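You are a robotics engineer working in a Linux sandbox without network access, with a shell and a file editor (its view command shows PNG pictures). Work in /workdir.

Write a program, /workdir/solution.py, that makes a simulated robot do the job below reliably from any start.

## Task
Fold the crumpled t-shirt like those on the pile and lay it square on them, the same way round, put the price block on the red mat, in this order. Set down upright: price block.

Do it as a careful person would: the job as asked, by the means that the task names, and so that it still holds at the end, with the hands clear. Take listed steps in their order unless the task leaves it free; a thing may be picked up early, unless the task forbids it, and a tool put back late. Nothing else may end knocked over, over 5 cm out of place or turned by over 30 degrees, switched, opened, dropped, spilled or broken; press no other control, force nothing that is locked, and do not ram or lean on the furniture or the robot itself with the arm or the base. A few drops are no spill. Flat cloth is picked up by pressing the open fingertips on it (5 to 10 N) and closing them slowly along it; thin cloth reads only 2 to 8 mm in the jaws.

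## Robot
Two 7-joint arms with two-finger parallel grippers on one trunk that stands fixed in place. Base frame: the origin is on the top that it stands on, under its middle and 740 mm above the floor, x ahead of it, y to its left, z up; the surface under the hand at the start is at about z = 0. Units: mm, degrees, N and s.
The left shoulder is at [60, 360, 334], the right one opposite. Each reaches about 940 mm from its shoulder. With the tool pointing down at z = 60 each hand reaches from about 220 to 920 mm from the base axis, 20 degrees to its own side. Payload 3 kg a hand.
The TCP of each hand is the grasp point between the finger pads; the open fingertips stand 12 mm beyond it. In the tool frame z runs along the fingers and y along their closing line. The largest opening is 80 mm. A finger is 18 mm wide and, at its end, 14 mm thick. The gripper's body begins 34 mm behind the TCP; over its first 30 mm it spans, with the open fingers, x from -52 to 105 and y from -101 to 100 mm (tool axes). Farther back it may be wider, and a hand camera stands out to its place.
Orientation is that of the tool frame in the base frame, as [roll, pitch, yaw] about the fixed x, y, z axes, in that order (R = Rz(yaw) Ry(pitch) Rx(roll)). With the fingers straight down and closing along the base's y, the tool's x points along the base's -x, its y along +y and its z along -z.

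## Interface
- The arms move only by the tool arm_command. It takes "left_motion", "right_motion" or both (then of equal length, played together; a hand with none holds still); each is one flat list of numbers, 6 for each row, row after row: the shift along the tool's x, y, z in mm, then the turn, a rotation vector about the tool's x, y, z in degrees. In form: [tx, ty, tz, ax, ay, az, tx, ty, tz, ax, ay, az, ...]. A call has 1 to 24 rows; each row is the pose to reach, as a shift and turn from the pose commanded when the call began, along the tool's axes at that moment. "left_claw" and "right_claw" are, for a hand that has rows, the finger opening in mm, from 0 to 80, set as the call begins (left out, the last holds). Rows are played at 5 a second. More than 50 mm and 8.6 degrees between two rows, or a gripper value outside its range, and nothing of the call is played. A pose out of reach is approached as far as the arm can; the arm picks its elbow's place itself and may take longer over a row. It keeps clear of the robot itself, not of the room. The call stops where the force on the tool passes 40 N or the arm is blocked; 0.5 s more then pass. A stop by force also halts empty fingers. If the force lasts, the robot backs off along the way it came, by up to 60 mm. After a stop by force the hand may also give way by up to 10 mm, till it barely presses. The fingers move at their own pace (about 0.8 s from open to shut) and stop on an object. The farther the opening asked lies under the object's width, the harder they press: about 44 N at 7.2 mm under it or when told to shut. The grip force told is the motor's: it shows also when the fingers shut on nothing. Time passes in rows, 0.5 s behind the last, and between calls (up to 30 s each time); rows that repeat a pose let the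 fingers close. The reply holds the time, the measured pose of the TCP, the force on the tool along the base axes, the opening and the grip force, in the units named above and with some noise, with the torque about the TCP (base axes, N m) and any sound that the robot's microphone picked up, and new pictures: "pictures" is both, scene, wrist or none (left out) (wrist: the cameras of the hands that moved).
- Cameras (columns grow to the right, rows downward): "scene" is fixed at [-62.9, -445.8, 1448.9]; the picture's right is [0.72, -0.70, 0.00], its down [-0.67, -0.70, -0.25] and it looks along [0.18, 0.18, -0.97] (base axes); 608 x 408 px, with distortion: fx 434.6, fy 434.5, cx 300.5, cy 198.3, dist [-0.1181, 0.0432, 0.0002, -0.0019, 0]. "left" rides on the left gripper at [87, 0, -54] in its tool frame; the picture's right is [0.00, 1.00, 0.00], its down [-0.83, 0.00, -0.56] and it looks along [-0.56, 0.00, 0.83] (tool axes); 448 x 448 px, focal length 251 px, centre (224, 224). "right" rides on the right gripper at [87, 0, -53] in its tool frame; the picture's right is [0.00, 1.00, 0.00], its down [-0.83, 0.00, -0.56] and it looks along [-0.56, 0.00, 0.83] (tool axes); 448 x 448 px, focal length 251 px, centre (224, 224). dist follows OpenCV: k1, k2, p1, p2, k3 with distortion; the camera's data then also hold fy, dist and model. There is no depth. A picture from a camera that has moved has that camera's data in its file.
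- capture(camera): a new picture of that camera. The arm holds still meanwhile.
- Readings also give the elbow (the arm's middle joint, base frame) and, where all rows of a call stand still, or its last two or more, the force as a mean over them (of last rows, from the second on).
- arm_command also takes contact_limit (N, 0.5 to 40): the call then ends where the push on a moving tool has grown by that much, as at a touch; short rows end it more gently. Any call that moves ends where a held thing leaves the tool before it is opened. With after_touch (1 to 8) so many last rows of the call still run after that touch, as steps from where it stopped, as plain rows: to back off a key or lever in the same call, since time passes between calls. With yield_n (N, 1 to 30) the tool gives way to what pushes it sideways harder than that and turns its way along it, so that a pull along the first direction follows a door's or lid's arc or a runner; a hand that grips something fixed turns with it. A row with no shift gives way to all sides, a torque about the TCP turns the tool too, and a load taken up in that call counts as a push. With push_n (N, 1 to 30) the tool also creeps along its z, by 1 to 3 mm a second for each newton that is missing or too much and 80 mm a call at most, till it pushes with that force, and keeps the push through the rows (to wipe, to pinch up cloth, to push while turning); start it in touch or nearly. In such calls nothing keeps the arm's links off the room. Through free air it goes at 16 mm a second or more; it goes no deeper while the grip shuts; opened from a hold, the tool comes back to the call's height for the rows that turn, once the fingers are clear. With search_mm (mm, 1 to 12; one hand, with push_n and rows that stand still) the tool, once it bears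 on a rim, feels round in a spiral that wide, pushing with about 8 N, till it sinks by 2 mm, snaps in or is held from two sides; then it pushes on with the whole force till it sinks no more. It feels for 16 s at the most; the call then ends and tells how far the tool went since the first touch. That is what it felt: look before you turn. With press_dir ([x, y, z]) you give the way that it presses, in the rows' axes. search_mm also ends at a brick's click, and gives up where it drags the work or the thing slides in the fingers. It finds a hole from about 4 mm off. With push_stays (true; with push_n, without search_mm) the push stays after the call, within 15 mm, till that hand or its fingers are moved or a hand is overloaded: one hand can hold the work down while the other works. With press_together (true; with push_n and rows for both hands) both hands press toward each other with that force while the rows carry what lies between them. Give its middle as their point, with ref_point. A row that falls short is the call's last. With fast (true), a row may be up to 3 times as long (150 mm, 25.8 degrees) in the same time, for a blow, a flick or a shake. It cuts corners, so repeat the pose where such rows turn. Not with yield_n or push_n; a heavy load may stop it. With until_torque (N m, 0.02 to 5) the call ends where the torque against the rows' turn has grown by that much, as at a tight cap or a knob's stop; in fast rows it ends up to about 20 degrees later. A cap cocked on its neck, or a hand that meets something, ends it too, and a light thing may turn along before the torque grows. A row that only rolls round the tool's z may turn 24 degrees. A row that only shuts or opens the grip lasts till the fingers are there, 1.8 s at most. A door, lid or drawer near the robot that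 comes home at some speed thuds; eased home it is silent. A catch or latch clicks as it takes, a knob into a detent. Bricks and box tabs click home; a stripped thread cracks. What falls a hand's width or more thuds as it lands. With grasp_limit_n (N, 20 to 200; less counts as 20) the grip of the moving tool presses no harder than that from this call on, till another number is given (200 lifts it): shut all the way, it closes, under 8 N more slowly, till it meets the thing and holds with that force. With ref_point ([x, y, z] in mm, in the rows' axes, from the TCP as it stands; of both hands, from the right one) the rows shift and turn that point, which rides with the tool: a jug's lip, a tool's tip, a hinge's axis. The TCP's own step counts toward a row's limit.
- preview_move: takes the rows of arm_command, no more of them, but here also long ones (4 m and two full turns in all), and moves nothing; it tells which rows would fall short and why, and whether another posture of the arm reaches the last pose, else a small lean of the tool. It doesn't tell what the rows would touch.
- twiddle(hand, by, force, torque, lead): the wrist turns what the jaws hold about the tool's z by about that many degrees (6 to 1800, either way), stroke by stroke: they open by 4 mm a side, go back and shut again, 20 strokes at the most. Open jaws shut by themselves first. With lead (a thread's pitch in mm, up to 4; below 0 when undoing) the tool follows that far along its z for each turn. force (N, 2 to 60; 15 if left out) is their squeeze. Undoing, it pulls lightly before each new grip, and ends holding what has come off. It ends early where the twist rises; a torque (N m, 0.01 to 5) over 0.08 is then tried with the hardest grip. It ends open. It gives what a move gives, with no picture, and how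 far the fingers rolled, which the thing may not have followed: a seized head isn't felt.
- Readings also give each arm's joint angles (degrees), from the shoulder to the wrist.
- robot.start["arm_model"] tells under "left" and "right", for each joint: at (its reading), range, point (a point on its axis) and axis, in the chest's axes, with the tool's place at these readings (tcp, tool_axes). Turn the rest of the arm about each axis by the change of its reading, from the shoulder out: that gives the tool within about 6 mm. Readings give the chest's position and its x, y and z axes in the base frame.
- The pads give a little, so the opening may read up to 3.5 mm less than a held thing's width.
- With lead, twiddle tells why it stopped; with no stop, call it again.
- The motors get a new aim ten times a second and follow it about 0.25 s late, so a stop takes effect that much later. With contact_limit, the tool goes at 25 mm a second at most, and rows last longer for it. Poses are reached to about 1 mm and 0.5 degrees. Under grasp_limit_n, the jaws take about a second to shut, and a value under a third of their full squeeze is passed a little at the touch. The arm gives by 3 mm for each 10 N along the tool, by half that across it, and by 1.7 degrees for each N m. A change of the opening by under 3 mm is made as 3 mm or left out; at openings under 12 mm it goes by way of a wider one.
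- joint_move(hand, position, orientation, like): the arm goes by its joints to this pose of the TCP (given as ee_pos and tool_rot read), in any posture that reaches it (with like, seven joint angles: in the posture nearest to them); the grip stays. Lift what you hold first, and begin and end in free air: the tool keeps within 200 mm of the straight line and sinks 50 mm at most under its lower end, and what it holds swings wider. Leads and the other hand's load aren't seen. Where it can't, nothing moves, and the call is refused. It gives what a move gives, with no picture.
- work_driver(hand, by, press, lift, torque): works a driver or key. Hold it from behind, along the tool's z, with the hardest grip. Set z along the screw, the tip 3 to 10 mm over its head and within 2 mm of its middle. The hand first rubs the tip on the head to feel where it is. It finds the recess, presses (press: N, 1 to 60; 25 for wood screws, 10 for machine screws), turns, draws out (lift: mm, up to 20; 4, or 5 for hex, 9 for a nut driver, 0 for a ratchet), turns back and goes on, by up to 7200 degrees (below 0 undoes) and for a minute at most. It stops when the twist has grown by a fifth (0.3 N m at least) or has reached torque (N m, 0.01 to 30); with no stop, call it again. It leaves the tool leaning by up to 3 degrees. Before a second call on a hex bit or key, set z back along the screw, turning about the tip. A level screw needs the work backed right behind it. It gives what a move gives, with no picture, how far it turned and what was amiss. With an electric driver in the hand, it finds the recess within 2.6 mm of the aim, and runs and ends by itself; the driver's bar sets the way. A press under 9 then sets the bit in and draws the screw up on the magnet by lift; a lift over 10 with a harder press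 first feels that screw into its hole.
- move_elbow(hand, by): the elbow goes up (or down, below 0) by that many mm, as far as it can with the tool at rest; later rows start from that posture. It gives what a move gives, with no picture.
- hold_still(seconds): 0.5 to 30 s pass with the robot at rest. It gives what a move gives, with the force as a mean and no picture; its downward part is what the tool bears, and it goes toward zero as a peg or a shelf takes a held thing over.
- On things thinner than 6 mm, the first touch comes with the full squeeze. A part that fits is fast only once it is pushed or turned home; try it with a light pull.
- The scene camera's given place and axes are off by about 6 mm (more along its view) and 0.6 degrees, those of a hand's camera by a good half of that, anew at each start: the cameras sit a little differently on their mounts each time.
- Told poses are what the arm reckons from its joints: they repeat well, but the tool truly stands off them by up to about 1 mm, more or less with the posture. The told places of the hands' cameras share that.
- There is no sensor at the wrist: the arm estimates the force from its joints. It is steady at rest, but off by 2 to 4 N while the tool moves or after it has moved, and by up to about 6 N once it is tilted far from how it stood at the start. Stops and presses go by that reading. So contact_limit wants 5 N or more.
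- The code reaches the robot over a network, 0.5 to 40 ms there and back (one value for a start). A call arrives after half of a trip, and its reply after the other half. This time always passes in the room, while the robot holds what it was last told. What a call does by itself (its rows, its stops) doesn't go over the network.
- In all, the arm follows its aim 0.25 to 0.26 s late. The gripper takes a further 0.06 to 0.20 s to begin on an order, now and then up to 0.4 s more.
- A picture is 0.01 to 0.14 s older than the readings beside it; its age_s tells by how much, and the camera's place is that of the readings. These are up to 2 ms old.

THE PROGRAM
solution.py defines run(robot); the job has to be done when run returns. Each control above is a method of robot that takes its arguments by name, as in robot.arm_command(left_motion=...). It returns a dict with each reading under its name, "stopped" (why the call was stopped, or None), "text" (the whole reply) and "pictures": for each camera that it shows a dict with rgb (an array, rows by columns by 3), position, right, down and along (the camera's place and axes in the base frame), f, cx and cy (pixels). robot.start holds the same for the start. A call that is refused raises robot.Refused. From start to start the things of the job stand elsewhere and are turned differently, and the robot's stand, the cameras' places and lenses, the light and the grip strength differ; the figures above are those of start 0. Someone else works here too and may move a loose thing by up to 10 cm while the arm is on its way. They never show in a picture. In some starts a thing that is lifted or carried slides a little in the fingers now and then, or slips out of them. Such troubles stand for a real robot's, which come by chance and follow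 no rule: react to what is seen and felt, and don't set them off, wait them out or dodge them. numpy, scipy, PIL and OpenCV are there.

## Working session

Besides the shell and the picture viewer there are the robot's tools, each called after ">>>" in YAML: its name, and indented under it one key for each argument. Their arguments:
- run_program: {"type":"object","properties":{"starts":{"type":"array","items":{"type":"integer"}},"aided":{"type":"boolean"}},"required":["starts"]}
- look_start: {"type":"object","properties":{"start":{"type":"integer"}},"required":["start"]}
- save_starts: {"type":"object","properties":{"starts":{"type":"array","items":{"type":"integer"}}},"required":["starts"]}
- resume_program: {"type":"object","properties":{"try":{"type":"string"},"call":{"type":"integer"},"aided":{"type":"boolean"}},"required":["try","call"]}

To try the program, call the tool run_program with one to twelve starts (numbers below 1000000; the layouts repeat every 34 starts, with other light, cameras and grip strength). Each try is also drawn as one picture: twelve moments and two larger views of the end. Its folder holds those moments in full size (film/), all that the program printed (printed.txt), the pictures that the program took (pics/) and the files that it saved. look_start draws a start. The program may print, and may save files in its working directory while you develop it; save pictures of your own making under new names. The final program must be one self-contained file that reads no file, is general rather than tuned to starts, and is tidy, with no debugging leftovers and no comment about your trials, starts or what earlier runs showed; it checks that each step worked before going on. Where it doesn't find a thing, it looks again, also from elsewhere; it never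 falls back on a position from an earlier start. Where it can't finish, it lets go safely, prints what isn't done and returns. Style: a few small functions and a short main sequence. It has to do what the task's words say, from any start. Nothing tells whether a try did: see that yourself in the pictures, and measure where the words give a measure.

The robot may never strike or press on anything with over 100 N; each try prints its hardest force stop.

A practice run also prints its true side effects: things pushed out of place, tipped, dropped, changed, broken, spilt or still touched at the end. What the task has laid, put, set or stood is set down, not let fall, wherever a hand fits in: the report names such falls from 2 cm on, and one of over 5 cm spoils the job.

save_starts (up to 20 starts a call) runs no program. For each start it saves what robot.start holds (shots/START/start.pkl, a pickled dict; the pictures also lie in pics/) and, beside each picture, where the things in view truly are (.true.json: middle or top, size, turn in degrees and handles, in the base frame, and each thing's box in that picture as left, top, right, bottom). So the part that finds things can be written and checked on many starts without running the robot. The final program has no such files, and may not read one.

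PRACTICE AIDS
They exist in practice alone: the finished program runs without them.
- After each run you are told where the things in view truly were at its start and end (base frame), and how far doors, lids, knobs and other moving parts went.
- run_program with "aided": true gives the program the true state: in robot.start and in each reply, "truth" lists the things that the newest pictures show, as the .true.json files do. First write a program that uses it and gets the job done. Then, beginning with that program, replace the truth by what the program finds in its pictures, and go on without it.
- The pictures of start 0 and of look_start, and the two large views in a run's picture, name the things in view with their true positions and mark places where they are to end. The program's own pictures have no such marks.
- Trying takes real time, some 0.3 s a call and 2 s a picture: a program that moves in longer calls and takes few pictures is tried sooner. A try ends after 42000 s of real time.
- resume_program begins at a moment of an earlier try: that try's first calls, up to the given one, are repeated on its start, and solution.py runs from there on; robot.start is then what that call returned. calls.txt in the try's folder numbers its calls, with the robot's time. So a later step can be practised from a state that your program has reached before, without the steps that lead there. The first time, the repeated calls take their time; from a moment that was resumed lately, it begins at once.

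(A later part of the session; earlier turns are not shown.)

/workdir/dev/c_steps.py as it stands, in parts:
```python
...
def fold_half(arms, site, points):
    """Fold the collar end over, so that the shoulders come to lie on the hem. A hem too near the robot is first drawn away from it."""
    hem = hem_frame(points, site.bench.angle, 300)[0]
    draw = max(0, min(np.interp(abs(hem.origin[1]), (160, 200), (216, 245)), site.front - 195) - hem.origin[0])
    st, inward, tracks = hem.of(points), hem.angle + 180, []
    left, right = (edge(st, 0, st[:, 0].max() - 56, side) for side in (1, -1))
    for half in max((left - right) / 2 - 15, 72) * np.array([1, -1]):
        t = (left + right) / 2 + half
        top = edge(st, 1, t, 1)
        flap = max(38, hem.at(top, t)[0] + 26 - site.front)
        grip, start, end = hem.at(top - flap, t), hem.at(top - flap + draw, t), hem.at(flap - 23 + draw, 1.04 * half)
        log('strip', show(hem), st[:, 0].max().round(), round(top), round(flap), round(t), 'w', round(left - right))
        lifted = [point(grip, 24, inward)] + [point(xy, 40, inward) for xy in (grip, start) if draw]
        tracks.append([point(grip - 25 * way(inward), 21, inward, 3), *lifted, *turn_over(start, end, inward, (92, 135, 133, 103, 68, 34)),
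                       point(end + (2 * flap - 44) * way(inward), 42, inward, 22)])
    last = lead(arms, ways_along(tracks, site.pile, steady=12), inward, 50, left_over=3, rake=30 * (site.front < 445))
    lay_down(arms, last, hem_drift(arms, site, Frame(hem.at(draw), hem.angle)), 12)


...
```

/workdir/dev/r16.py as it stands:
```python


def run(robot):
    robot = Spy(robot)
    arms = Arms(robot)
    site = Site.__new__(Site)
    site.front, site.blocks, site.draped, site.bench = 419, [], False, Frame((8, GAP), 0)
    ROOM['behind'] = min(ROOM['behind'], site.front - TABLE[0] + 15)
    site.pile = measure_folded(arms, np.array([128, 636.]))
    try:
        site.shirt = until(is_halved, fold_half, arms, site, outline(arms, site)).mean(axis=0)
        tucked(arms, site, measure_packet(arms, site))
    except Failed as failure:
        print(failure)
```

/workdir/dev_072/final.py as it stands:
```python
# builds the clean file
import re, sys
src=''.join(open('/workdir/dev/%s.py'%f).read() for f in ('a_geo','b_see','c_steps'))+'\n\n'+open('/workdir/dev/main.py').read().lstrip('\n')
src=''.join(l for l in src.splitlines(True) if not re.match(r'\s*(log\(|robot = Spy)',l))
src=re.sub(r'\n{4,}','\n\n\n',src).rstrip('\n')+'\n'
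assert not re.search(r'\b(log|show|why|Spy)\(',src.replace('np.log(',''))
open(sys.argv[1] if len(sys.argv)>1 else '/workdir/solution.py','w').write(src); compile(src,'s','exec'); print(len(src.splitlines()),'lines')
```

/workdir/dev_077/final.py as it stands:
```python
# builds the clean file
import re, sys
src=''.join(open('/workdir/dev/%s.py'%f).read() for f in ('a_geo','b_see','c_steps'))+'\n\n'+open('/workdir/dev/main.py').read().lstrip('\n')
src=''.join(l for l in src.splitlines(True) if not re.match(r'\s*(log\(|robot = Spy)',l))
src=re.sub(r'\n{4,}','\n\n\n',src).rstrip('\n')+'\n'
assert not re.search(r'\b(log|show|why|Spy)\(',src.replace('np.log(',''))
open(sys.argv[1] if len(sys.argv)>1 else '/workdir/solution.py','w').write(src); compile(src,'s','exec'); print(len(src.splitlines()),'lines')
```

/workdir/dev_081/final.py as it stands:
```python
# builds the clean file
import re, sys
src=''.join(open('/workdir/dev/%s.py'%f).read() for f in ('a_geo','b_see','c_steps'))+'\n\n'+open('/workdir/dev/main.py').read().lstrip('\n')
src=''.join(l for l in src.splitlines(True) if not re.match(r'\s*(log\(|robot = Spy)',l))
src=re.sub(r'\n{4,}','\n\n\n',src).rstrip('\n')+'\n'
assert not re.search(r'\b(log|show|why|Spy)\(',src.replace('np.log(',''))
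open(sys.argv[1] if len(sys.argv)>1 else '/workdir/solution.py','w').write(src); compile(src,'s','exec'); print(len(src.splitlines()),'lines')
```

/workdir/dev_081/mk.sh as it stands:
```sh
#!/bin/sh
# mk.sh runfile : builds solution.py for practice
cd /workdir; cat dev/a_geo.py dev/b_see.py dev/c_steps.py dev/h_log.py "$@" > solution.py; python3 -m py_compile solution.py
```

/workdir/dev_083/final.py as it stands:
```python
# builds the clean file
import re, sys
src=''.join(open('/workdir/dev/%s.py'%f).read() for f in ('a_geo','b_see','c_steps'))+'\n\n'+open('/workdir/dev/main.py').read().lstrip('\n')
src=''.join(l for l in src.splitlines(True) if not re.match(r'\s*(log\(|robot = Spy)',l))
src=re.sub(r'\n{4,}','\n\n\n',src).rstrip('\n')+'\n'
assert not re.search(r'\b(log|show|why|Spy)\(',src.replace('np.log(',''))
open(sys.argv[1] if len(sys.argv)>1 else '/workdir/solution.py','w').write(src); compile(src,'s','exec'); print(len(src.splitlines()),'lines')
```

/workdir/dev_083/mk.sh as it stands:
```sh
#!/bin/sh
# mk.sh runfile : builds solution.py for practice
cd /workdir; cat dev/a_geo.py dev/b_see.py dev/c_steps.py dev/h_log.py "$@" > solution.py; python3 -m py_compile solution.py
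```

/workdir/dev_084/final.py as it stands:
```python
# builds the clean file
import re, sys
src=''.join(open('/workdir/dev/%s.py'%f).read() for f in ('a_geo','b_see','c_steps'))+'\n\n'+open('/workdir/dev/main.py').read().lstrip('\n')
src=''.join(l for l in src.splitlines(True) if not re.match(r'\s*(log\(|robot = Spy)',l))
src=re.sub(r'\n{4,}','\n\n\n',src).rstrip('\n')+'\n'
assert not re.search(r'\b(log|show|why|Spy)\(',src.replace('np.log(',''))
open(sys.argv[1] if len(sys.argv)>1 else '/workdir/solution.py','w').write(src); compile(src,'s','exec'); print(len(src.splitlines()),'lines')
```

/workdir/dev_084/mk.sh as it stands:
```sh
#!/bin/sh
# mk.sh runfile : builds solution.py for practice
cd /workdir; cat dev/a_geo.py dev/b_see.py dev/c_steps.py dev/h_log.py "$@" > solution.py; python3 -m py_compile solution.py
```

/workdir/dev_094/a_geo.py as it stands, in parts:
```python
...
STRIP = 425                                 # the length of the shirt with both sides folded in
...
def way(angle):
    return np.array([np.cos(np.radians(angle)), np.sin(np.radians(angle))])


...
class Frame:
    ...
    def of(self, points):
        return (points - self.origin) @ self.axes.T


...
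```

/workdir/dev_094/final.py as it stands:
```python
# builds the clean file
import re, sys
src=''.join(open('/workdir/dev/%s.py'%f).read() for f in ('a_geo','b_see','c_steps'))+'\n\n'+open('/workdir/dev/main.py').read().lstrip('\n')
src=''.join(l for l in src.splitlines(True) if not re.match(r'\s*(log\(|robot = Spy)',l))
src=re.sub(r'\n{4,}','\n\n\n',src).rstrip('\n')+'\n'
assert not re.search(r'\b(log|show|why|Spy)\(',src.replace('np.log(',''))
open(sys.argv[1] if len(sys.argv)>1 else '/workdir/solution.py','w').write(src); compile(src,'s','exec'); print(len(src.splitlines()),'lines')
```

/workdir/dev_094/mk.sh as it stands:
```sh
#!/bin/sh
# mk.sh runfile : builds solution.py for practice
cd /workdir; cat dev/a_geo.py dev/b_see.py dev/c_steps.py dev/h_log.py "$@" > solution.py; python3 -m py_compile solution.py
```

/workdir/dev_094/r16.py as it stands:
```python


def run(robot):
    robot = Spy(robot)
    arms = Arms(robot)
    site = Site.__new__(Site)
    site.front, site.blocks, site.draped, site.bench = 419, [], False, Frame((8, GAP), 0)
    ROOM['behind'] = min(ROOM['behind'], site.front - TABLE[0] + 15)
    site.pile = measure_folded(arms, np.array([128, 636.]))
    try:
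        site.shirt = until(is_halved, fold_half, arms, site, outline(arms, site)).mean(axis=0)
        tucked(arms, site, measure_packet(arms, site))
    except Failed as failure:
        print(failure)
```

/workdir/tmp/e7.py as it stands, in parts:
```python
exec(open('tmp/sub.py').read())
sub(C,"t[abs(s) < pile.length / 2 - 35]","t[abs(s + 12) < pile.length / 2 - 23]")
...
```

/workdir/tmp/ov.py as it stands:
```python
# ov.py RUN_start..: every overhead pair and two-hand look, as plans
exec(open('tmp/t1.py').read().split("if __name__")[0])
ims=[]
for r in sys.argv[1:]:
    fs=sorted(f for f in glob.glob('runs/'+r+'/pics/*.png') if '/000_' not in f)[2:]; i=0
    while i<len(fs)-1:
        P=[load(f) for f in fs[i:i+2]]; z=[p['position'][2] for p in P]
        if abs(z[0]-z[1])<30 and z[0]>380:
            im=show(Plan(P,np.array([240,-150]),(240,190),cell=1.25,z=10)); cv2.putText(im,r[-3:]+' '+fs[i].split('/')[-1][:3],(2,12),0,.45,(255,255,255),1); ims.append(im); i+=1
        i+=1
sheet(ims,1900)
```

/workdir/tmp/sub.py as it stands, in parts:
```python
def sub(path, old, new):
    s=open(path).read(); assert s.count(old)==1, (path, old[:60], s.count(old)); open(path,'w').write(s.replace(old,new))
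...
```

>>> resume_program:
  try: "081_start503"
  call: 112

```text
start 503: the program ran to its end; ended at 263 s after 33 calls; force stops 0; side effects: none; picture: runs/096_start503/film.png
truly, at the start (base frame, mm): yellow t-shirt middle [168.0, 60.0, 28.0], its own corners (two of the hem, then the upper outer ends) [[224.0, 27.0, 2.0], [218.0, 119.0, 2.0], [195.0, 152.0, 1.0], [190.0, -31.0, 1.0]], the middle of its top edge [76.0, 104.0, 2.0], 21% lying open; price block middle [345.0, 818.0, 17.0], turned -127.0 degrees; red mat top [325.0, 575.0, 3.0], turned 90.0 degrees; folded yellow t-shirt middle [127.0, 640.0, 31.0], turned 101.0 degrees; folded yellow t-shirt middle [116.0, 628.0, 10.0], turned 99.0 degrees
truly, at the end (base frame, mm): yellow t-shirt middle [308.0, -171.0, 13.0], its own corners (two of the hem, then the upper outer ends) [[240.0, -182.0, 9.0], [255.0, -124.0, 9.0], [263.0, -86.0, 14.0], [295.0, -163.0, 24.0]], the middle of its top edge [194.0, -148.0, 2.0], 28% lying open; price block middle [345.0, 818.0, 17.0], turned -127.0 degrees
```

>>> resume_program:
  try: "083_start367"
  call: 112

```text
start 367: the program ran to its end; ended at 264 s after 33 calls; force stops 0; side effects: none; picture: runs/097_start367/film.png
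truly, at the start (base frame, mm): yellow t-shirt middle [168.0, 60.0, 28.0], its own corners (two of the hem, then the upper outer ends) [[224.0, 27.0, 2.0], [218.0, 119.0, 2.0], [195.0, 152.0, 1.0], [190.0, -31.0, 1.0]], the middle of its top edge [76.0, 104.0, 2.0], 21% lying open; price block middle [345.0, 818.0, 17.0], turned -127.0 degrees; red mat top [325.0, 575.0, 3.0], turned 90.0 degrees
truly, at the end (base frame, mm): yellow t-shirt middle [324.0, -164.0, 14.0], its own corners (two of the hem, then the upper outer ends) [[263.0, -190.0, 10.0], [269.0, -141.0, 8.0], [268.0, -113.0, 10.0], [291.0, -202.0, 10.0]], the middle of its top edge [271.0, -146.0, 39.0], 26% lying open; red mat top [325.0, 575.0, 3.0], turned 90.0 degrees
```

>>> resume_program:
  try: "093_start1047"
  call: 112

```text
start 1047: the program ran to its end; ended at 258 s after 33 calls; force stops 0; side effects: none; picture: runs/098_start1047/film.png
truly, at the start (base frame, mm): yellow t-shirt middle [168.0, 60.0, 28.0], its own corners (two of the hem, then the upper outer ends) [[224.0, 27.0, 2.0], [218.0, 119.0, 2.0], [195.0, 152.0, 1.0], [190.0, -31.0, 1.0]], the middle of its top edge [76.0, 104.0, 2.0], 21% lying open; price block middle [345.0, 818.0, 17.0], turned -127.0 degrees; red mat top [325.0, 575.0, 3.0], turned 90.0 degrees; folded yellow t-shirt middle [127.0, 640.0, 31.0], turned 101.0 degrees; folded yellow t-shirt middle [116.0, 628.0, 10.0], turned 99.0 degrees
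truly, at the end (base frame, mm): yellow t-shirt middle [343.0, -168.0, 14.0], its own corners (two of the hem, then the upper outer ends) [[264.0, -197.0, 14.0], [269.0, -118.0, 15.0], [361.0, -95.0, 24.0], [304.0, -130.0, 16.0]], the middle of its top edge [278.0, -149.0, 28.0], 25% lying open; price block middle [345.0, 818.0, 17.0], turned -127.0 degrees
```

```bash
cd /workdir && for r in 096_start503 097_start367 098_start1047; do echo == $r; grep -E "^(drift|folded|peep|FAILED|NOT|REBITE)" runs/$r/log.txt; done; python3 tmp/ov.py 096_start503 097_start367 098_start1047
```

```text
== 096_start503
folded [133. 639.] -168.7 225x184 top 39
drift 45 13 w 194
folded [ 297. -172.] 170.2 231x185 top 22
peep 1 -60 1
peep -1 -48 1
== 097_start367
folded [128. 636.] -168.2 226x185 top 36
drift 45 4 w 190
folded [ 325. -166.] 174.9 211x194 top 22
peep 1 -48 2
peep -1 -60 3
== 098_start1047
folded [126. 638.] -168.7 224x185 top 34
drift 54 6 w 189
folded [ 340. -173.] 171.6 197x188 top 30
peep 1 -54 4
peep -1 -24 1
```

View /workdir/tmp/v.jpg

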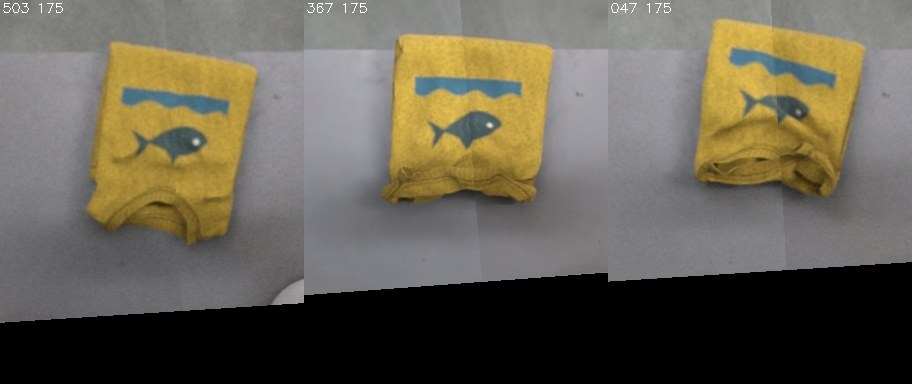

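```bash
cd /workdir && python3 - <<'E'
exec(open('tmp/sub.py').read())
sub(C,"rake=30 * (site.front < 445))","rake=rake)")
sub(C,"    st, inward, tracks = hem.of(points), hem.angle + 180, []\n","    rake = 30 * (site.front < STRIP + 20)       # shoulders that were folded in beyond the table's edge lie rolled back\n    st, inward, tracks = hem.of(points), hem.angle + 180, []\n")
sub(C,"(2 * flap - 44) * way(inward)","(2 * flap + rake - 44) * way(inward)")
E
sh dev/mk.sh dev/r16.py
```

```text
(no output)
```

>>> resume_program:
  try: "093_start1047"
  call: 112

```text
start 1047: the program ran to its end; ended at 263 s after 33 calls; force stops 0; side effects: none; picture: runs/099_start1047/film.png
truly, at the start (base frame, mm): yellow t-shirt middle [168.0, 60.0, 28.0], its own corners (two of the hem, then the upper outer ends) [[224.0, 27.0, 2.0], [218.0, 119.0, 2.0], [195.0, 152.0, 1.0], [190.0, -31.0, 1.0]], the middle of its top edge [76.0, 104.0, 2.0], 21% lying open; price block middle [345.0, 818.0, 17.0], turned -127.0 degrees; red mat top [325.0, 575.0, 3.0], turned 90.0 degrees; folded yellow t-shirt middle [127.0, 640.0, 31.0], turned 101.0 degrees; folded yellow t-shirt middle [116.0, 628.0, 10.0], turned 99.0 degrees
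truly, at the end (base frame, mm): yellow t-shirt middle [300.0, -166.0, 14.0], its own corners (two of the hem, then the upper outer ends) [[226.0, -186.0, 13.0], [235.0, -109.0, 8.0], [306.0, -111.0, 9.0], [261.0, -124.0, 21.0]], the middle of its top edge [243.0, -137.0, 37.0], 25% lying open; price block middle [345.0, 818.0, 17.0], turned -127.0 degrees
```

>>> resume_program:
  try: "083_start367"
  call: 112

```text
start 367: the program ran to its end; ended at 264 s after 33 calls; force stops 0; side effects: none; picture: runs/100_start367/film.png
truly, at the start (base frame, mm): yellow t-shirt middle [168.0, 60.0, 28.0], its own corners (two of the hem, then the upper outer ends) [[224.0, 27.0, 2.0], [218.0, 119.0, 2.0], [195.0, 152.0, 1.0], [190.0, -31.0, 1.0]], the middle of its top edge [76.0, 104.0, 2.0], 21% lying open; price block middle [345.0, 818.0, 17.0], turned -127.0 degrees; red mat top [325.0, 575.0, 3.0], turned 90.0 degrees
truly, at the end (base frame, mm): yellow t-shirt middle [338.0, -157.0, 12.0], its own corners (two of the hem, then the upper outer ends) [[276.0, -183.0, 9.0], [281.0, -136.0, 10.0], [270.0, -139.0, 6.0], [294.0, -142.0, 21.0]], the middle of its top edge [236.0, -141.0, 7.0], 28% lying open; red mat top [325.0, 575.0, 3.0], turned 90.0 degrees
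```

>>> resume_program:
  try: "081_start503"
  call: 112

```text
start 503: the program ran to its end; ended at 261 s after 33 calls; force stops 0; side effects: none; picture: runs/101_start503/film.png
truly, at the start (base frame, mm): yellow t-shirt middle [168.0, 60.0, 28.0], its own corners (two of the hem, then the upper outer ends) [[224.0, 27.0, 2.0], [218.0, 119.0, 2.0], [195.0, 152.0, 1.0], [190.0, -31.0, 1.0]], the middle of its top edge [76.0, 104.0, 2.0], 21% lying open; price block middle [345.0, 818.0, 17.0], turned -127.0 degrees; red mat top [325.0, 575.0, 3.0], turned 90.0 degrees; folded yellow t-shirt middle [127.0, 640.0, 31.0], turned 101.0 degrees; folded yellow t-shirt middle [116.0, 628.0, 10.0], turned 99.0 degrees
truly, at the end (base frame, mm): yellow t-shirt middle [355.0, -168.0, 10.0], its own corners (two of the hem, then the upper outer ends) [[303.0, -185.0, 10.0], [320.0, -120.0, 10.0], [303.0, -102.0, 3.0], [338.0, -160.0, 16.0]], the middle of its top edge [235.0, -144.0, 2.0], 28% lying open; price block middle [345.0, 818.0, 17.0], turned -127.0 degrees
```

```bash
cd /workdir && for r in 099_start1047 100_start367 101_start503; do echo == $r; grep -E "^(drift|folded|peep|FAILED|NOT|REBITE)" runs/$r/log.txt; done; python3 tmp/ov.py 099_start1047 100_start367 101_start503
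```

```text
== 099_start1047
folded [126. 638.] -168.7 225x186 top 33
drift 51 14 w 192
folded [ 299. -173.] 168.4 203x188 top 28
peep 1 -60 5
peep -1 -48 1
== 100_start367
folded [128. 636.] -168.7 226x186 top 34
drift 52 9 w 190
folded [ 335. -157.] 176.7 224x193 top 21
peep 1 12 1
peep -1 -54 3
== 101_start503
folded [132. 640.] -167.8 231x188 top 30
drift 74 14 w 194
folded [ 337. -164.] 175.0 238x191 top 15
peep 1 -54 2
peep -1 18 3
```

View /workdir/tmp/v.jpg

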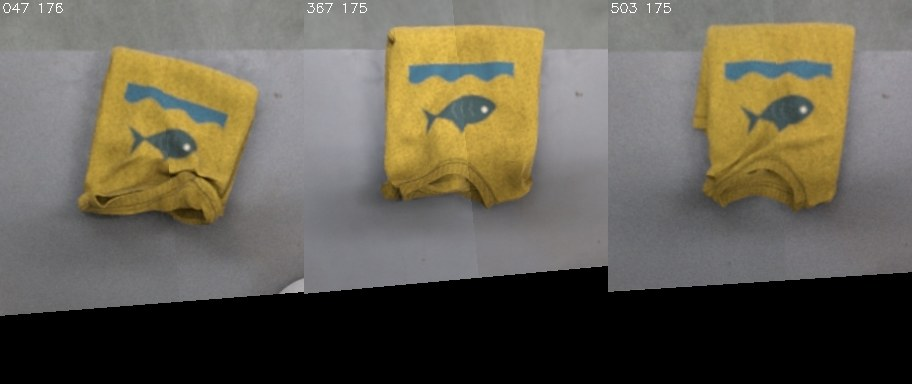

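```bash
cd /workdir && python3 - <<'E'
exec(open('tmp/sub.py').read())
line="    rake = 30 * (site.front < STRIP + 20)       # shoulders that were folded in beyond the table's edge lie rolled back\n"
sub(C,line,"")
sub(C,"    draw = max(0, min(np.interp(abs(hem.origin[1]), (160, 200), (216, 245)), site.front - 195) - hem.origin[0])\n",
 line+"    draw = max(0, min(np.interp(abs(hem.origin[1]), (160, 200), (216, 245)) - rake, site.front - 195) - hem.origin[0])\n")
E
sh dev/mk.sh dev/r16.py; grep -A22 "^def fold_half" dev/c_steps.py | cut -c1-150
```

```text
def fold_half(arms, site, points):
    """Fold the collar end over, so that the shoulders come to lie on the hem. A hem too near the robot is first drawn away from it."""
    hem = hem_frame(points, site.bench.angle, 300)[0]
    rake = 30 * (site.front < STRIP + 20)       # shoulders that were folded in beyond the table's edge lie rolled back
    draw = max(0, min(np.interp(abs(hem.origin[1]), (160, 200), (216, 245)) - rake, site.front - 195) - hem.origin[0])
    st, inward, tracks = hem.of(points), hem.angle + 180, []
    left, right = (edge(st, 0, st[:, 0].max() - 56, side) for side in (1, -1))
    for half in max((left - right) / 2 - 15, 72) * np.array([1, -1]):
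        t = (left + right) / 2 + half
        top = edge(st, 1, t, 1)
        flap = max(38, hem.at(top, t)[0] + 26 - site.front)
        grip, start, end = hem.at(top - flap, t), hem.at(top - flap + draw, t), hem.at(flap - 23 + draw, 1.04 * half)
        log('strip', show(hem), st[:, 0].max().round(), round(top), round(flap), round(t), 'w', round(left - right))
        lifted = [point(grip, 24, inward)] + [point(xy, 40, inward) for xy in (grip, start) if draw]
        tracks.append([point(grip - 25 * way(inward), 21, inward, 3), *lifted, *turn_over(start, end, inward, (92, 135, 133, 103, 68, 34)),
                       point(end + (2 * flap + rake - 44) * way(inward), 42, inward, 22)])
    last = lead(arms, ways_along(tracks, site.pile, steady=12), inward, 50, left_over=3, rake=rake)
    lay_down(arms, last, hem_drift(arms, site, Frame(hem.at(draw), hem.angle)), 12)


def is_halved(site, points):
    return box(points)[1] < 1.3 * site.pile.length
```

>>> resume_program:
  try: "093_start1047"
  call: 112

```text
start 1047: the program ran to its end; ended at 268 s after 34 calls; force stops 0; side effects: none; picture: runs/102_start1047/film.png
truly, at the start (base frame, mm): yellow t-shirt middle [168.0, 60.0, 28.0], its own corners (two of the hem, then the upper outer ends) [[224.0, 27.0, 2.0], [218.0, 119.0, 2.0], [195.0, 152.0, 1.0], [190.0, -31.0, 1.0]], the middle of its top edge [76.0, 104.0, 2.0], 21% lying open; price block middle [345.0, 818.0, 17.0], turned -127.0 degrees; red mat top [325.0, 575.0, 3.0], turned 90.0 degrees; folded yellow t-shirt middle [127.0, 640.0, 31.0], turned 101.0 degrees; folded yellow t-shirt middle [116.0, 628.0, 10.0], turned 99.0 degrees
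truly, at the end (base frame, mm): yellow t-shirt middle [232.0, -159.0, 14.0], its own corners (two of the hem, then the upper outer ends) [[161.0, -183.0, 12.0], [158.0, -105.0, 11.0], [196.0, -165.0, 4.0], [189.0, -117.0, 19.0]], the middle of its top edge [193.0, -143.0, 38.0], 25% lying open; price block middle [345.0, 818.0, 17.0], turned -127.0 degrees
```

>>> resume_program:
  try: "083_start367"
  call: 112

```text
start 367: the program ran to its end; ended at 357 s after 73 calls; force stops 0; side effects: none; picture: runs/103_start367/film.png
truly, at the start (base frame, mm): yellow t-shirt middle [168.0, 60.0, 28.0], its own corners (two of the hem, then the upper outer ends) [[224.0, 27.0, 2.0], [218.0, 119.0, 2.0], [195.0, 152.0, 1.0], [190.0, -31.0, 1.0]], the middle of its top edge [76.0, 104.0, 2.0], 21% lying open; price block middle [345.0, 818.0, 17.0], turned -127.0 degrees; red mat top [325.0, 575.0, 3.0], turned 90.0 degrees
truly, at the end (base frame, mm): yellow t-shirt middle [238.0, -164.0, 7.0], its own corners (two of the hem, then the upper outer ends) [[27.0, -205.0, 30.0], [29.0, -136.0, 28.0], [341.0, -186.0, 31.0], [341.0, -142.0, 10.0]], the middle of its top edge [433.0, -158.0, -3.0], 55% lying open; price block middle [345.0, 818.0, 17.0], turned -127.0 degrees; red mat top [325.0, 575.0, 3.0], turned 90.0 degrees
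the step "fold half" does not come out right
```

>>> resume_program:
  try: "081_start503"
  call: 112

```text
start 503: the program ran to its end; ended at 348 s after 71 calls; force stops 0; side effects: none; picture: runs/104_start503/film.png
truly, at the start (base frame, mm): yellow t-shirt middle [168.0, 60.0, 28.0], its own corners (two of the hem, then the upper outer ends) [[224.0, 27.0, 2.0], [218.0, 119.0, 2.0], [195.0, 152.0, 1.0], [190.0, -31.0, 1.0]], the middle of its top edge [76.0, 104.0, 2.0], 21% lying open; price block middle [345.0, 818.0, 17.0], turned -127.0 degrees; red mat top [325.0, 575.0, 3.0], turned 90.0 degrees; folded yellow t-shirt middle [127.0, 640.0, 31.0], turned 101.0 degrees; folded yellow t-shirt middle [116.0, 628.0, 10.0], turned 99.0 degrees
truly, at the end (base frame, mm): yellow t-shirt middle [239.0, -167.0, 8.0], its own corners (two of the hem, then the upper outer ends) [[21.0, -204.0, 29.0], [30.0, -116.0, 31.0], [360.0, -124.0, 35.0], [321.0, -157.0, 7.0]], the middle of its top edge [434.0, -166.0, 0.0], 52% lying open; price block middle [345.0, 818.0, 17.0], turned -127.0 degrees; red mat top [325.0, 575.0, 3.0], turned 90.0 degrees
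the step "fold half" does not come out right
```

```bash
cd /workdir && grep -E "^FAILED" runs/103_start367/log.txt | sort | uniq -c; python3 - <<'E'
exec(open('tmp/sub.py').read())
sub(C,"(216, 245)) - rake, site.front","(216, 245)), site.front")
E
python3 dev/final.py && python3 tmp/chk.py; diff tmp/final_093.py solution.py | cut -c1-170; cp solution.py tmp/final_105.py; cp -r dev dev_105; grep -nE "log\(|Spy|open\(|truth" solution.py
```

```text
      4 FAILED fold_half the arms cannot reach there
1268 lines
long open_out 28
long tow 30
unused def run
1269 lines; over 130: 24 over 140: []
682,683c682,686
< def pinch(arms, station, width, inward=np.zeros(2), thick=CLOTH):
<     """Press the open fingertips on the cloth and close them toward `inward`. A hand that has caught less than `thick` bites deeper."""
---
> def pinch(arms, station, width, inward=np.zeros(2), thick=CLOTH, rake=0):
>     """Press the open fingertips on the cloth and close them toward `inward`. A hand that has caught less than `thick` bites deeper.
> 
>     On their way down they skim outward over the cloth by `rake`, which unrolls an edge that lies turned back.
>     """
687c690,692
<         arms.move([raised(low, by) for by in (50, 38, 27, 16, 6, 4, 3, 2, 1, 0)], 30, claw=width + more)
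---
>         skim = [shifted(low, np.r_[inward * part, 9]) for part in range(rake, 0, -10)]
>         arms.move([shifted(low, np.r_[inward * rake, by]) for by in (50, 38, 27, 16)] + skim
>                   + [raised(low, by) for by in (6, 4, 3, 2, 1, 0)], 30, claw=width + more)
715c720
< def lead(arms, ways, inward, width, left_over=0, thick=CLOTH, step=32):
---
> def lead(arms, ways, inward, width, left_over=0, step=32, **grip):
719c724
<     pinch(arms, stations[0], width, way(inward), thick)
---
>     pinch(arms, stations[0], width, way(inward), **grip)
938c943
<     until(side_is_in, fold_side, arms, site, points, hem, side, side * (site.pile.width / 2 - 16))
---
>     until(side_is_in, fold_side, arms, site, points, hem, side, side * (site.pile.width / 2 - 11))
942c947
<     return until(side_is_in, fold_side, arms, site, points, hem, -side, side * (width / 2 - site.pile.width + 13))
---
>     return until(side_is_in, fold_side, arms, site, points, hem, -side, side * (width / 2 - site.pile.width + 11))
969a975
>     rake = 30 * (site.front < STRIP + 20)       # shoulders that were folded in beyond the table's edge lie rolled back
980,981c986,987
<                        point(end + (2 * flap - 44) * way(inward), 42, inward, 22)])
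<     last = lead(arms, ways_along(tracks, site.pile, steady=12), inward, 50, left_over=3)
---
>                        point(end + (2 * flap + rake - 44) * way(inward), 42, inward, 22)])
>     last = lead(arms, ways_along(tracks, site.pile, steady=12), inward, 50, left_over=3, rake=rake)
430:    light = np.log(5 + cv2.GaussianBlur(picture['rgb'].astype(np.float32).mean(axis=2), None, 0.8))
487:        greys = [np.log(1 + picture['rgb'][:, :, :2].mean(axis=2, dtype=np.float32)) for picture in self.pictures[:2]]
507:    steps = norm(np.median(np.diff(np.log(cv2.GaussianBlur(plan.rgb, None, 1) + 0.02), axis=0), axis=1), axis=1)
```

>>> run_program:
  starts: [1054,1055,1056,1057,1058,1059,1060,1061,1062,1063,1064,1065]

```text
start 1054: the program ran to its end; ended at 326 s after 183 calls; force stops 0; side effects: none; picture: runs/105_start1054/film.png
truly, at the start (base frame, mm): yellow t-shirt middle [201.0, -65.0, 28.0], its own corners (two of the hem, then the upper outer ends) [[136.0, -63.0, 2.0], [184.0, -141.0, 2.0], [220.0, -160.0, 1.0], [139.0, 4.0, 1.0]], the middle of its top edge [303.0, -62.0, 2.0], 20% lying open; price block middle [71.0, -716.0, 17.0], turned -60.0 degrees; red mat top [25.0, -575.0, 3.0], turned -90.0 degrees
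truly, at the end (base frame, mm): yellow t-shirt middle [295.0, -487.0, 54.0], its own corners (two of the hem, then the upper outer ends) [[383.0, -430.0, 51.0], [399.0, -481.0, 50.0], [291.0, -483.0, 47.0], [297.0, -461.0, 65.0]], the middle of its top edge [401.0, -507.0, 57.0], 28% lying open; price block middle [22.0, -576.0, 20.0], turned -90.0 degrees; red mat top [25.0, -575.0, 3.0], turned -90.0 degrees
Done.

start 1055: the program ran to its end; ended at 338 s after 182 calls; force stops 0; side effects: none; picture: runs/105_start1055/film.png
truly, at the start (base frame, mm): yellow t-shirt middle [180.0, -62.0, 28.0], its own corners (two of the hem, then the upper outer ends) [[119.0, -39.0, 2.0], [141.0, -129.0, 2.0], [169.0, -158.0, 1.0], [143.0, 23.0, 1.0]], the middle of its top edge [278.0, -90.0, 2.0], 20% lying open; price block middle [25.0, -738.0, 17.0], turned -172.0 degrees; red mat top [25.0, -575.0, 3.0], turned -90.0 degrees; folded yellow t-shirt middle [289.0, -500.0, 31.0], turned -56.0 degrees; folded yellow t-shirt middle [294.0, -494.0, 10.0], turned -59.0 degrees
truly, at the end (base frame, mm): yellow t-shirt middle [278.0, -500.0, 55.0], its own corners (two of the hem, then the upper outer ends) [[341.0, -418.0, 52.0], [360.0, -474.0, 51.0], [263.0, -488.0, 46.0], [244.0, -443.0, 50.0]], the middle of its top edge [374.0, -445.0, 43.0], 28% lying open; price block middle [25.0, -575.0, 20.0], turned -89.0 degrees; red mat top [25.0, -575.0, 3.0], turned -90.0 degrees
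Done.

start 1056: the program ran to its end; ended at 433 s after 234 calls; force stops 0; side effects: none; picture: runs/105_start1056/film.png
truly, at the start (base frame, mm): yellow t-shirt middle [143.0, 95.0, 28.0], its own corners (two of the hem, then the upper outer ends) [[208.0, 103.0, 2.0], [148.0, 172.0, 2.0], [109.0, 186.0, 1.0], [215.0, 36.0, 1.0]], the middle of its top edge [43.0, 75.0, 2.0], 21% lying open; price block middle [381.0, 768.0, 17.0], turned 27.0 degrees; red mat top [375.0, 575.0, 3.0], turned 90.0 degrees; folded yellow t-shirt middle [60.0, 572.0, 31.0], turned 77.0 degrees; folded yellow t-shirt middle [51.0, 573.0, 10.0], turned 74.0 degrees
truly, at the end (base frame, mm): yellow t-shirt middle [64.0, 567.0, 55.0], its own corners (two of the hem, then the upper outer ends) [[-25.0, 569.0, 50.0], [3.0, 653.0, 53.0], [59.0, 588.0, 46.0], [61.0, 518.0, 57.0]], the middle of its top edge [-36.0, 580.0, 57.0], 27% lying open; price block middle [376.0, 577.0, 20.0], turned 90.0 degrees; red mat top [375.0, 575.0, 3.0], turned 90.0 degrees
Done.

start 1057: the program ran to its end; ended at 325 s after 183 calls; force stops 0; side effects: none; picture: runs/105_start1057/film.png
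truly, at the start (base frame, mm): yellow t-shirt middle [166.0, -113.0, 28.0], its own corners (two of the hem, then the upper outer ends) [[109.0, -80.0, 2.0], [114.0, -171.0, 2.0], [137.0, -206.0, 1.0], [145.0, -22.0, 1.0]], the middle of its top edge [256.0, -159.0, 2.0], 20% lying open; price block middle [132.0, -719.0, 17.0], turned -151.0 degrees; red mat top [25.0, -575.0, 3.0], turned -90.0 degrees
truly, at the end (base frame, mm): yellow t-shirt middle [321.0, -475.0, 49.0], its own corners (two of the hem, then the upper outer ends) [[417.0, -402.0, 11.0], [409.0, -503.0, 52.0], [313.0, -491.0, 66.0], [319.0, -416.0, 47.0]], the middle of its top edge [403.0, -522.0, 48.0], 31% lying open; price block middle [26.0, -574.0, 20.0], turned -90.0 degrees; red mat top [25.0, -575.0, 3.0], turned -90.0 degrees
Not done: the shirt lies on the pile, but not quite square.

start 1058: the program ran to its end; ended at 335 s after 181 calls; force stops 0; side effects: none; picture: runs/105_start1058/film.png
truly, at the start (base frame, mm): yellow t-shirt middle [188.0, -71.0, 28.0], its own corners (two of the hem, then the upper outer ends) [[123.0, -59.0, 2.0], [161.0, -143.0, 2.0], [194.0, -167.0, 1.0], [136.0, 7.0, 1.0]], the middle of its top edge [289.0, -81.0, 2.0], 20% lying open; price block middle [10.0, -755.0, 17.0], turned 105.0 degrees; red mat top [25.0, -575.0, 3.0], turned -90.0 degrees; folded yellow t-shirt middle [250.0, -614.0, 31.0], turned -68.0 degrees; folded yellow t-shirt middle [258.0, -606.0, 10.0], turned -71.0 degrees
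truly, at the end (base frame, mm): yellow t-shirt middle [233.0, -614.0, 54.0], its own corners (two of the hem, then the upper outer ends) [[309.0, -563.0, 53.0], [326.0, -612.0, 52.0], [242.0, -639.0, 54.0], [200.0, -542.0, 51.0]], the middle of its top edge [339.0, -573.0, 43.0], 28% lying open; price block middle [23.0, -589.0, 20.0], turned 60.0 degrees; red mat top [25.0, -575.0, 3.0], turned -90.0 degrees
Done.

start 1059: the program ran to its end; ended at 351 s after 194 calls; force stops 0; side effects: none; picture: runs/105_start1059/film.png
truly, at the start (base frame, mm): yellow t-shirt middle [196.0, 23.0, 28.0], its own corners (two of the hem, then the upper outer ends) [[261.0, 25.0, 2.0], [208.0, 99.0, 2.0], [171.0, 116.0, 1.0], [262.0, -42.0, 1.0]], the middle of its top edge [94.0, 13.0, 2.0], 20% lying open; price block middle [390.0, 743.0, 17.0], turned -70.0 degrees; red mat top [375.0, 575.0, 3.0], turned 90.0 degrees; folded yellow t-shirt middle [158.0, 601.0, 31.0], turned 113.0 degrees; folded yellow t-shirt middle [150.0, 594.0, 10.0], turned 110.0 degrees
truly, at the end (base frame, mm): yellow t-shirt middle [168.0, 606.0, 53.0], its own corners (two of the hem, then the upper outer ends) [[108.0, 565.0, 51.0], [84.0, 603.0, 51.0], [152.0, 619.0, 46.0], [178.0, 570.0, 52.0]], the middle of its top edge [62.0, 568.0, 43.0], 29% lying open; price block middle [375.0, 574.0, 20.0], turned -45.0 degrees; red mat top [375.0, 575.0, 3.0], turned 90.0 degrees
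Not done: the shirt lies on the pile, but not quite square.

start 1060: the program ran to its end; ended at 319 s after 182 calls; force stops 0; side effects: none; picture: runs/105_start1060/film.png
truly, at the start (base frame, mm): yellow t-shirt middle [210.0, -62.0, 28.0], its own corners (two of the hem, then the upper outer ends) [[150.0, -35.0, 2.0], [165.0, -126.0, 2.0], [191.0, -157.0, 1.0], [179.0, 26.0, 1.0]], the middle of its top edge [305.0, -98.0, 2.0], 21% lying open; price block middle [93.0, -698.0, 17.0], turned -29.0 degrees; red mat top [25.0, -575.0, 3.0], turned -90.0 degrees; folded yellow t-shirt middle [248.0, -493.0, 31.0], turned -85.0 degrees; folded yellow t-shirt middle [253.0, -481.0, 10.0], turned -88.0 degrees
truly, at the end (base frame, mm): yellow t-shirt middle [250.0, -492.0, 54.0], its own corners (two of the hem, then the upper outer ends) [[331.0, -457.0, 59.0], [334.0, -509.0, 50.0], [241.0, -509.0, 46.0], [258.0, -390.0, 47.0]], the middle of its top edge [360.0, -483.0, 39.0], 28% lying open; price block middle [26.0, -586.0, 20.0], turned -90.0 degrees; red mat top [25.0, -575.0, 3.0], turned -90.0 degrees
Done.

start 1061: the program ran to its end; ended at 411 s after 223 calls; force stops 0; side effects: none; picture: runs/105_start1061/film.png
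truly, at the start (base frame, mm): yellow t-shirt middle [161.0, 88.0, 28.0], its own corners (two of the hem, then the upper outer ends) [[226.0, 78.0, 2.0], [187.0, 161.0, 2.0], [154.0, 184.0, 1.0], [215.0, 12.0, 1.0]], the middle of its top edge [60.0, 97.0, 2.0], 20% lying open; price block middle [374.0, 685.0, 17.0], turned -89.0 degrees; red mat top [375.0, 575.0, 3.0], turned 90.0 degrees; folded yellow t-shirt middle [145.0, 568.0, 31.0], turned 72.0 degrees; folded yellow t-shirt middle [136.0, 566.0, 10.0], turned 70.0 degrees
truly, at the end (base frame, mm): yellow t-shirt middle [151.0, 571.0, 54.0], its own corners (two of the hem, then the upper outer ends) [[61.0, 583.0, 51.0], [74.0, 635.0, 51.0], [167.0, 584.0, 47.0], [108.0, 491.0, 52.0]], the middle of its top edge [47.0, 620.0, 54.0], 27% lying open; price block middle [378.0, 575.0, 20.0], turned -88.0 degrees; red mat top [375.0, 575.0, 3.0], turned 90.0 degrees
Done.

start 1062: the program ran to its end; ended at 328 s after 182 calls; force stops 0; side effects: none; picture: runs/105_start1062/film.png
truly, at the start (base frame, mm): yellow t-shirt middle [238.0, -102.0, 28.0], its own corners (two of the hem, then the upper outer ends) [[173.0, -90.0, 2.0], [210.0, -174.0, 2.0], [243.0, -198.0, 1.0], [186.0, -24.0, 1.0]], the middle of its top edge [339.0, -113.0, 2.0], 20% lying open; price block middle [-21.0, -793.0, 17.0], turned -71.0 degrees; red mat top [25.0, -575.0, 3.0], turned -90.0 degrees; folded yellow t-shirt middle [278.0, -558.0, 31.0], turned -70.0 degrees; folded yellow t-shirt middle [287.0, -549.0, 10.0], turned -72.0 degrees
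truly, at the end (base frame, mm): yellow t-shirt middle [272.0, -557.0, 54.0], its own corners (two of the hem, then the upper outer ends) [[341.0, -514.0, 60.0], [372.0, -564.0, 51.0], [267.0, -591.0, 54.0], [252.0, -504.0, 51.0]], the middle of its top edge [377.0, -524.0, 43.0], 28% lying open; price block middle [24.0, -575.0, 20.0], turned -90.0 degrees; red mat top [25.0, -575.0, 3.0], turned -90.0 degrees
Done.

start 1063: the program ran to its end; ended at 433 s after 227 calls; force stops 0; side effects: none; picture: runs/105_start1063/film.png
truly, at the start (base frame, mm): yellow t-shirt middle [288.0, -385.0, 28.0], its own corners (two of the hem, then the upper outer ends) [[343.0, -421.0, 2.0], [342.0, -329.0, 2.0], [321.0, -294.0, 1.0], [306.0, -477.0, 1.0]], the middle of its top edge [199.0, -336.0, 2.0], 21% lying open; price block middle [453.0, 296.0, 17.0], turned 5.0 degrees; red mat top [425.0, 125.0, 3.0], turned 90.0 degrees
truly, at the end (base frame, mm): yellow t-shirt middle [246.0, 87.0, 55.0], its own corners (two of the hem, then the upper outer ends) [[154.0, 79.0, 48.0], [193.0, 149.0, 51.0], [244.0, 92.0, 52.0], [209.0, -6.0, 36.0]], the middle of its top edge [151.0, 147.0, 43.0], 27% lying open; price block middle [425.0, 123.0, 20.0], turned -90.0 degrees; red mat top [425.0, 125.0, 3.0], turned 90.0 degrees
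Done.

start 1064: the program ran to its end; ended at 346 s after 190 calls; force stops 0; side effects: none; picture: runs/105_start1064/film.png
truly, at the start (base frame, mm): yellow t-shirt middle [282.0, -309.0, 28.0], its own corners (two of the hem, then the upper outer ends) [[341.0, -338.0, 2.0], [328.0, -247.0, 2.0], [303.0, -215.0, 1.0], [310.0, -398.0, 1.0]], the middle of its top edge [188.0, -271.0, 2.0], 21% lying open; price block middle [416.0, 347.0, 17.0], turned -55.0 degrees; red mat top [425.0, 225.0, 3.0], turned 90.0 degrees; folded yellow t-shirt middle [250.0, 130.0, 31.0], turned 79.0 degrees; folded yellow t-shirt middle [240.0, 132.0, 10.0], turned 76.0 degrees
truly, at the end (base frame, mm): yellow t-shirt middle [253.0, 116.0, 55.0], its own corners (two of the hem, then the upper outer ends) [[156.0, 102.0, 50.0], [184.0, 177.0, 51.0], [254.0, 128.0, 47.0], [236.0, 52.0, 59.0]], the middle of its top edge [146.0, 154.0, 43.0], 26% lying open; price block middle [423.0, 238.0, 20.0], turned -120.0 degrees; red mat top [425.0, 225.0, 3.0], turned 90.0 degrees
Done.

start 1065: the program ran to its end; ended at 313 s after 183 calls; force stops 0; side effects: none; picture: runs/105_start1065/film.png
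truly, at the start (base frame, mm): yellow t-shirt middle [213.0, -135.0, 28.0], its own corners (two of the hem, then the upper outer ends) [[155.0, -106.0, 2.0], [166.0, -197.0, 2.0], [191.0, -229.0, 1.0], [185.0, -46.0, 1.0]], the middle of its top edge [307.0, -174.0, 2.0], 21% lying open; price block middle [44.0, -687.0, 17.0], turned 74.0 degrees; red mat top [25.0, -575.0, 3.0], turned -90.0 degrees
truly, at the end (base frame, mm): yellow t-shirt middle [261.0, -500.0, 55.0], its own corners (two of the hem, then the upper outer ends) [[366.0, -458.0, 51.0], [359.0, -511.0, 51.0], [259.0, -530.0, 50.0], [227.0, -421.0, 57.0]], the middle of its top edge [364.0, -502.0, 54.0], 26% lying open; price block middle [25.0, -576.0, 20.0], turned 90.0 degrees; red mat top [25.0, -575.0, 3.0], turned -90.0 degrees
Done.
```

```bash
cd /workdir && cmp solution.py tmp/final_105.py && echo same && python3 tmp/end.py 105 | tail -15; python3 tmp/pk4.py 105 | tail -15
```

```text
same
105_start1054 whole 218x200 edges [ 8  6 -9  8] Done.
105_start1055 whole 224x188 edges [ 4  4 -9  1] Done.
105_start1056 whole 230x206 edges [  3  -5 -12  12] Done.
105_start1057 whole 234x261 edges [-1  6 -5 52] Not done: the shirt lies on the pile, but not quite square.
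105_start1058 whole 231x185 edges [-1  7 -9  0] Done.
105_start1059 whole 223x222 edges [  8 -17  -8   4] Not done: the shirt lies on the pile, but not quite square.
105_start1060 whole 236x201 edges [ 12 -11   2  -4] Done.
105_start1061 whole 228x192 edges [ 8 -4 -6 -8] Done.
105_start1062 whole 225x190 edges [ 8  0 -4  0] Done.
105_start1063 whole 223x217 edges [  5 -20 -16  -3] Done.
105_start1064 whole 215x201 edges [15  6 -6  6] Done.
105_start1065 whole 220x188 edges [14  4 -5  1] Done.
105_start1054 L0 pull -132 pushed -3 mid [-0.  7.] turn 4 size [213. 191.] pk [225. 186.] -1
105_start1055 L1 pull -153 pushed None mid [-2.  2.] turn 1 size [216. 186.] pk [225. 185.] 1
105_start1056 L2 pull 129 pushed None mid [-5.  4.] turn 5 size [215. 205.] pk [214. 206.] 113
105_start1057 L3 pull -111 pushed -2 mid [-2. 29.] turn 13 size [224. 235.] pk [212. 187.] 0
105_start1058 L4 pull -151 pushed None mid [-5.  4.] turn 2 size [222. 181.] pk [229. 186.] -1
105_start1059 L5 pull -88 pushed -13 mid [-1. -6.] turn -0 size [212. 210.] pk [224. 212.] -1
105_start1060 L6 pull -152 pushed None mid [ 7. -7.] turn 4 size [219. 197.] pk [218. 200.] 0
105_start1061 L7 pull 153 pushed None mid [ 0. -6.] turn -1 size [215. 185.] pk [223. 196.] 1
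105_start1062 L8 pull -151 pushed None mid [2. 0.] turn -3 size [217. 190.] pk [224. 190.] 1
105_start1063 L9 pull -86 pushed -18 mid [ -5. -11.] turn 3 size [207. 206.] pk [223. 190.] 1
105_start1064 L10 pull -97 pushed -1 mid [5. 6.] turn 1 size [210. 190.] pk [226. 189.] -0
105_start1065 L11 pull -142 pushed 0 mid [4. 3.] turn -1 size [208. 185.] pk [213. 177.] -0
```

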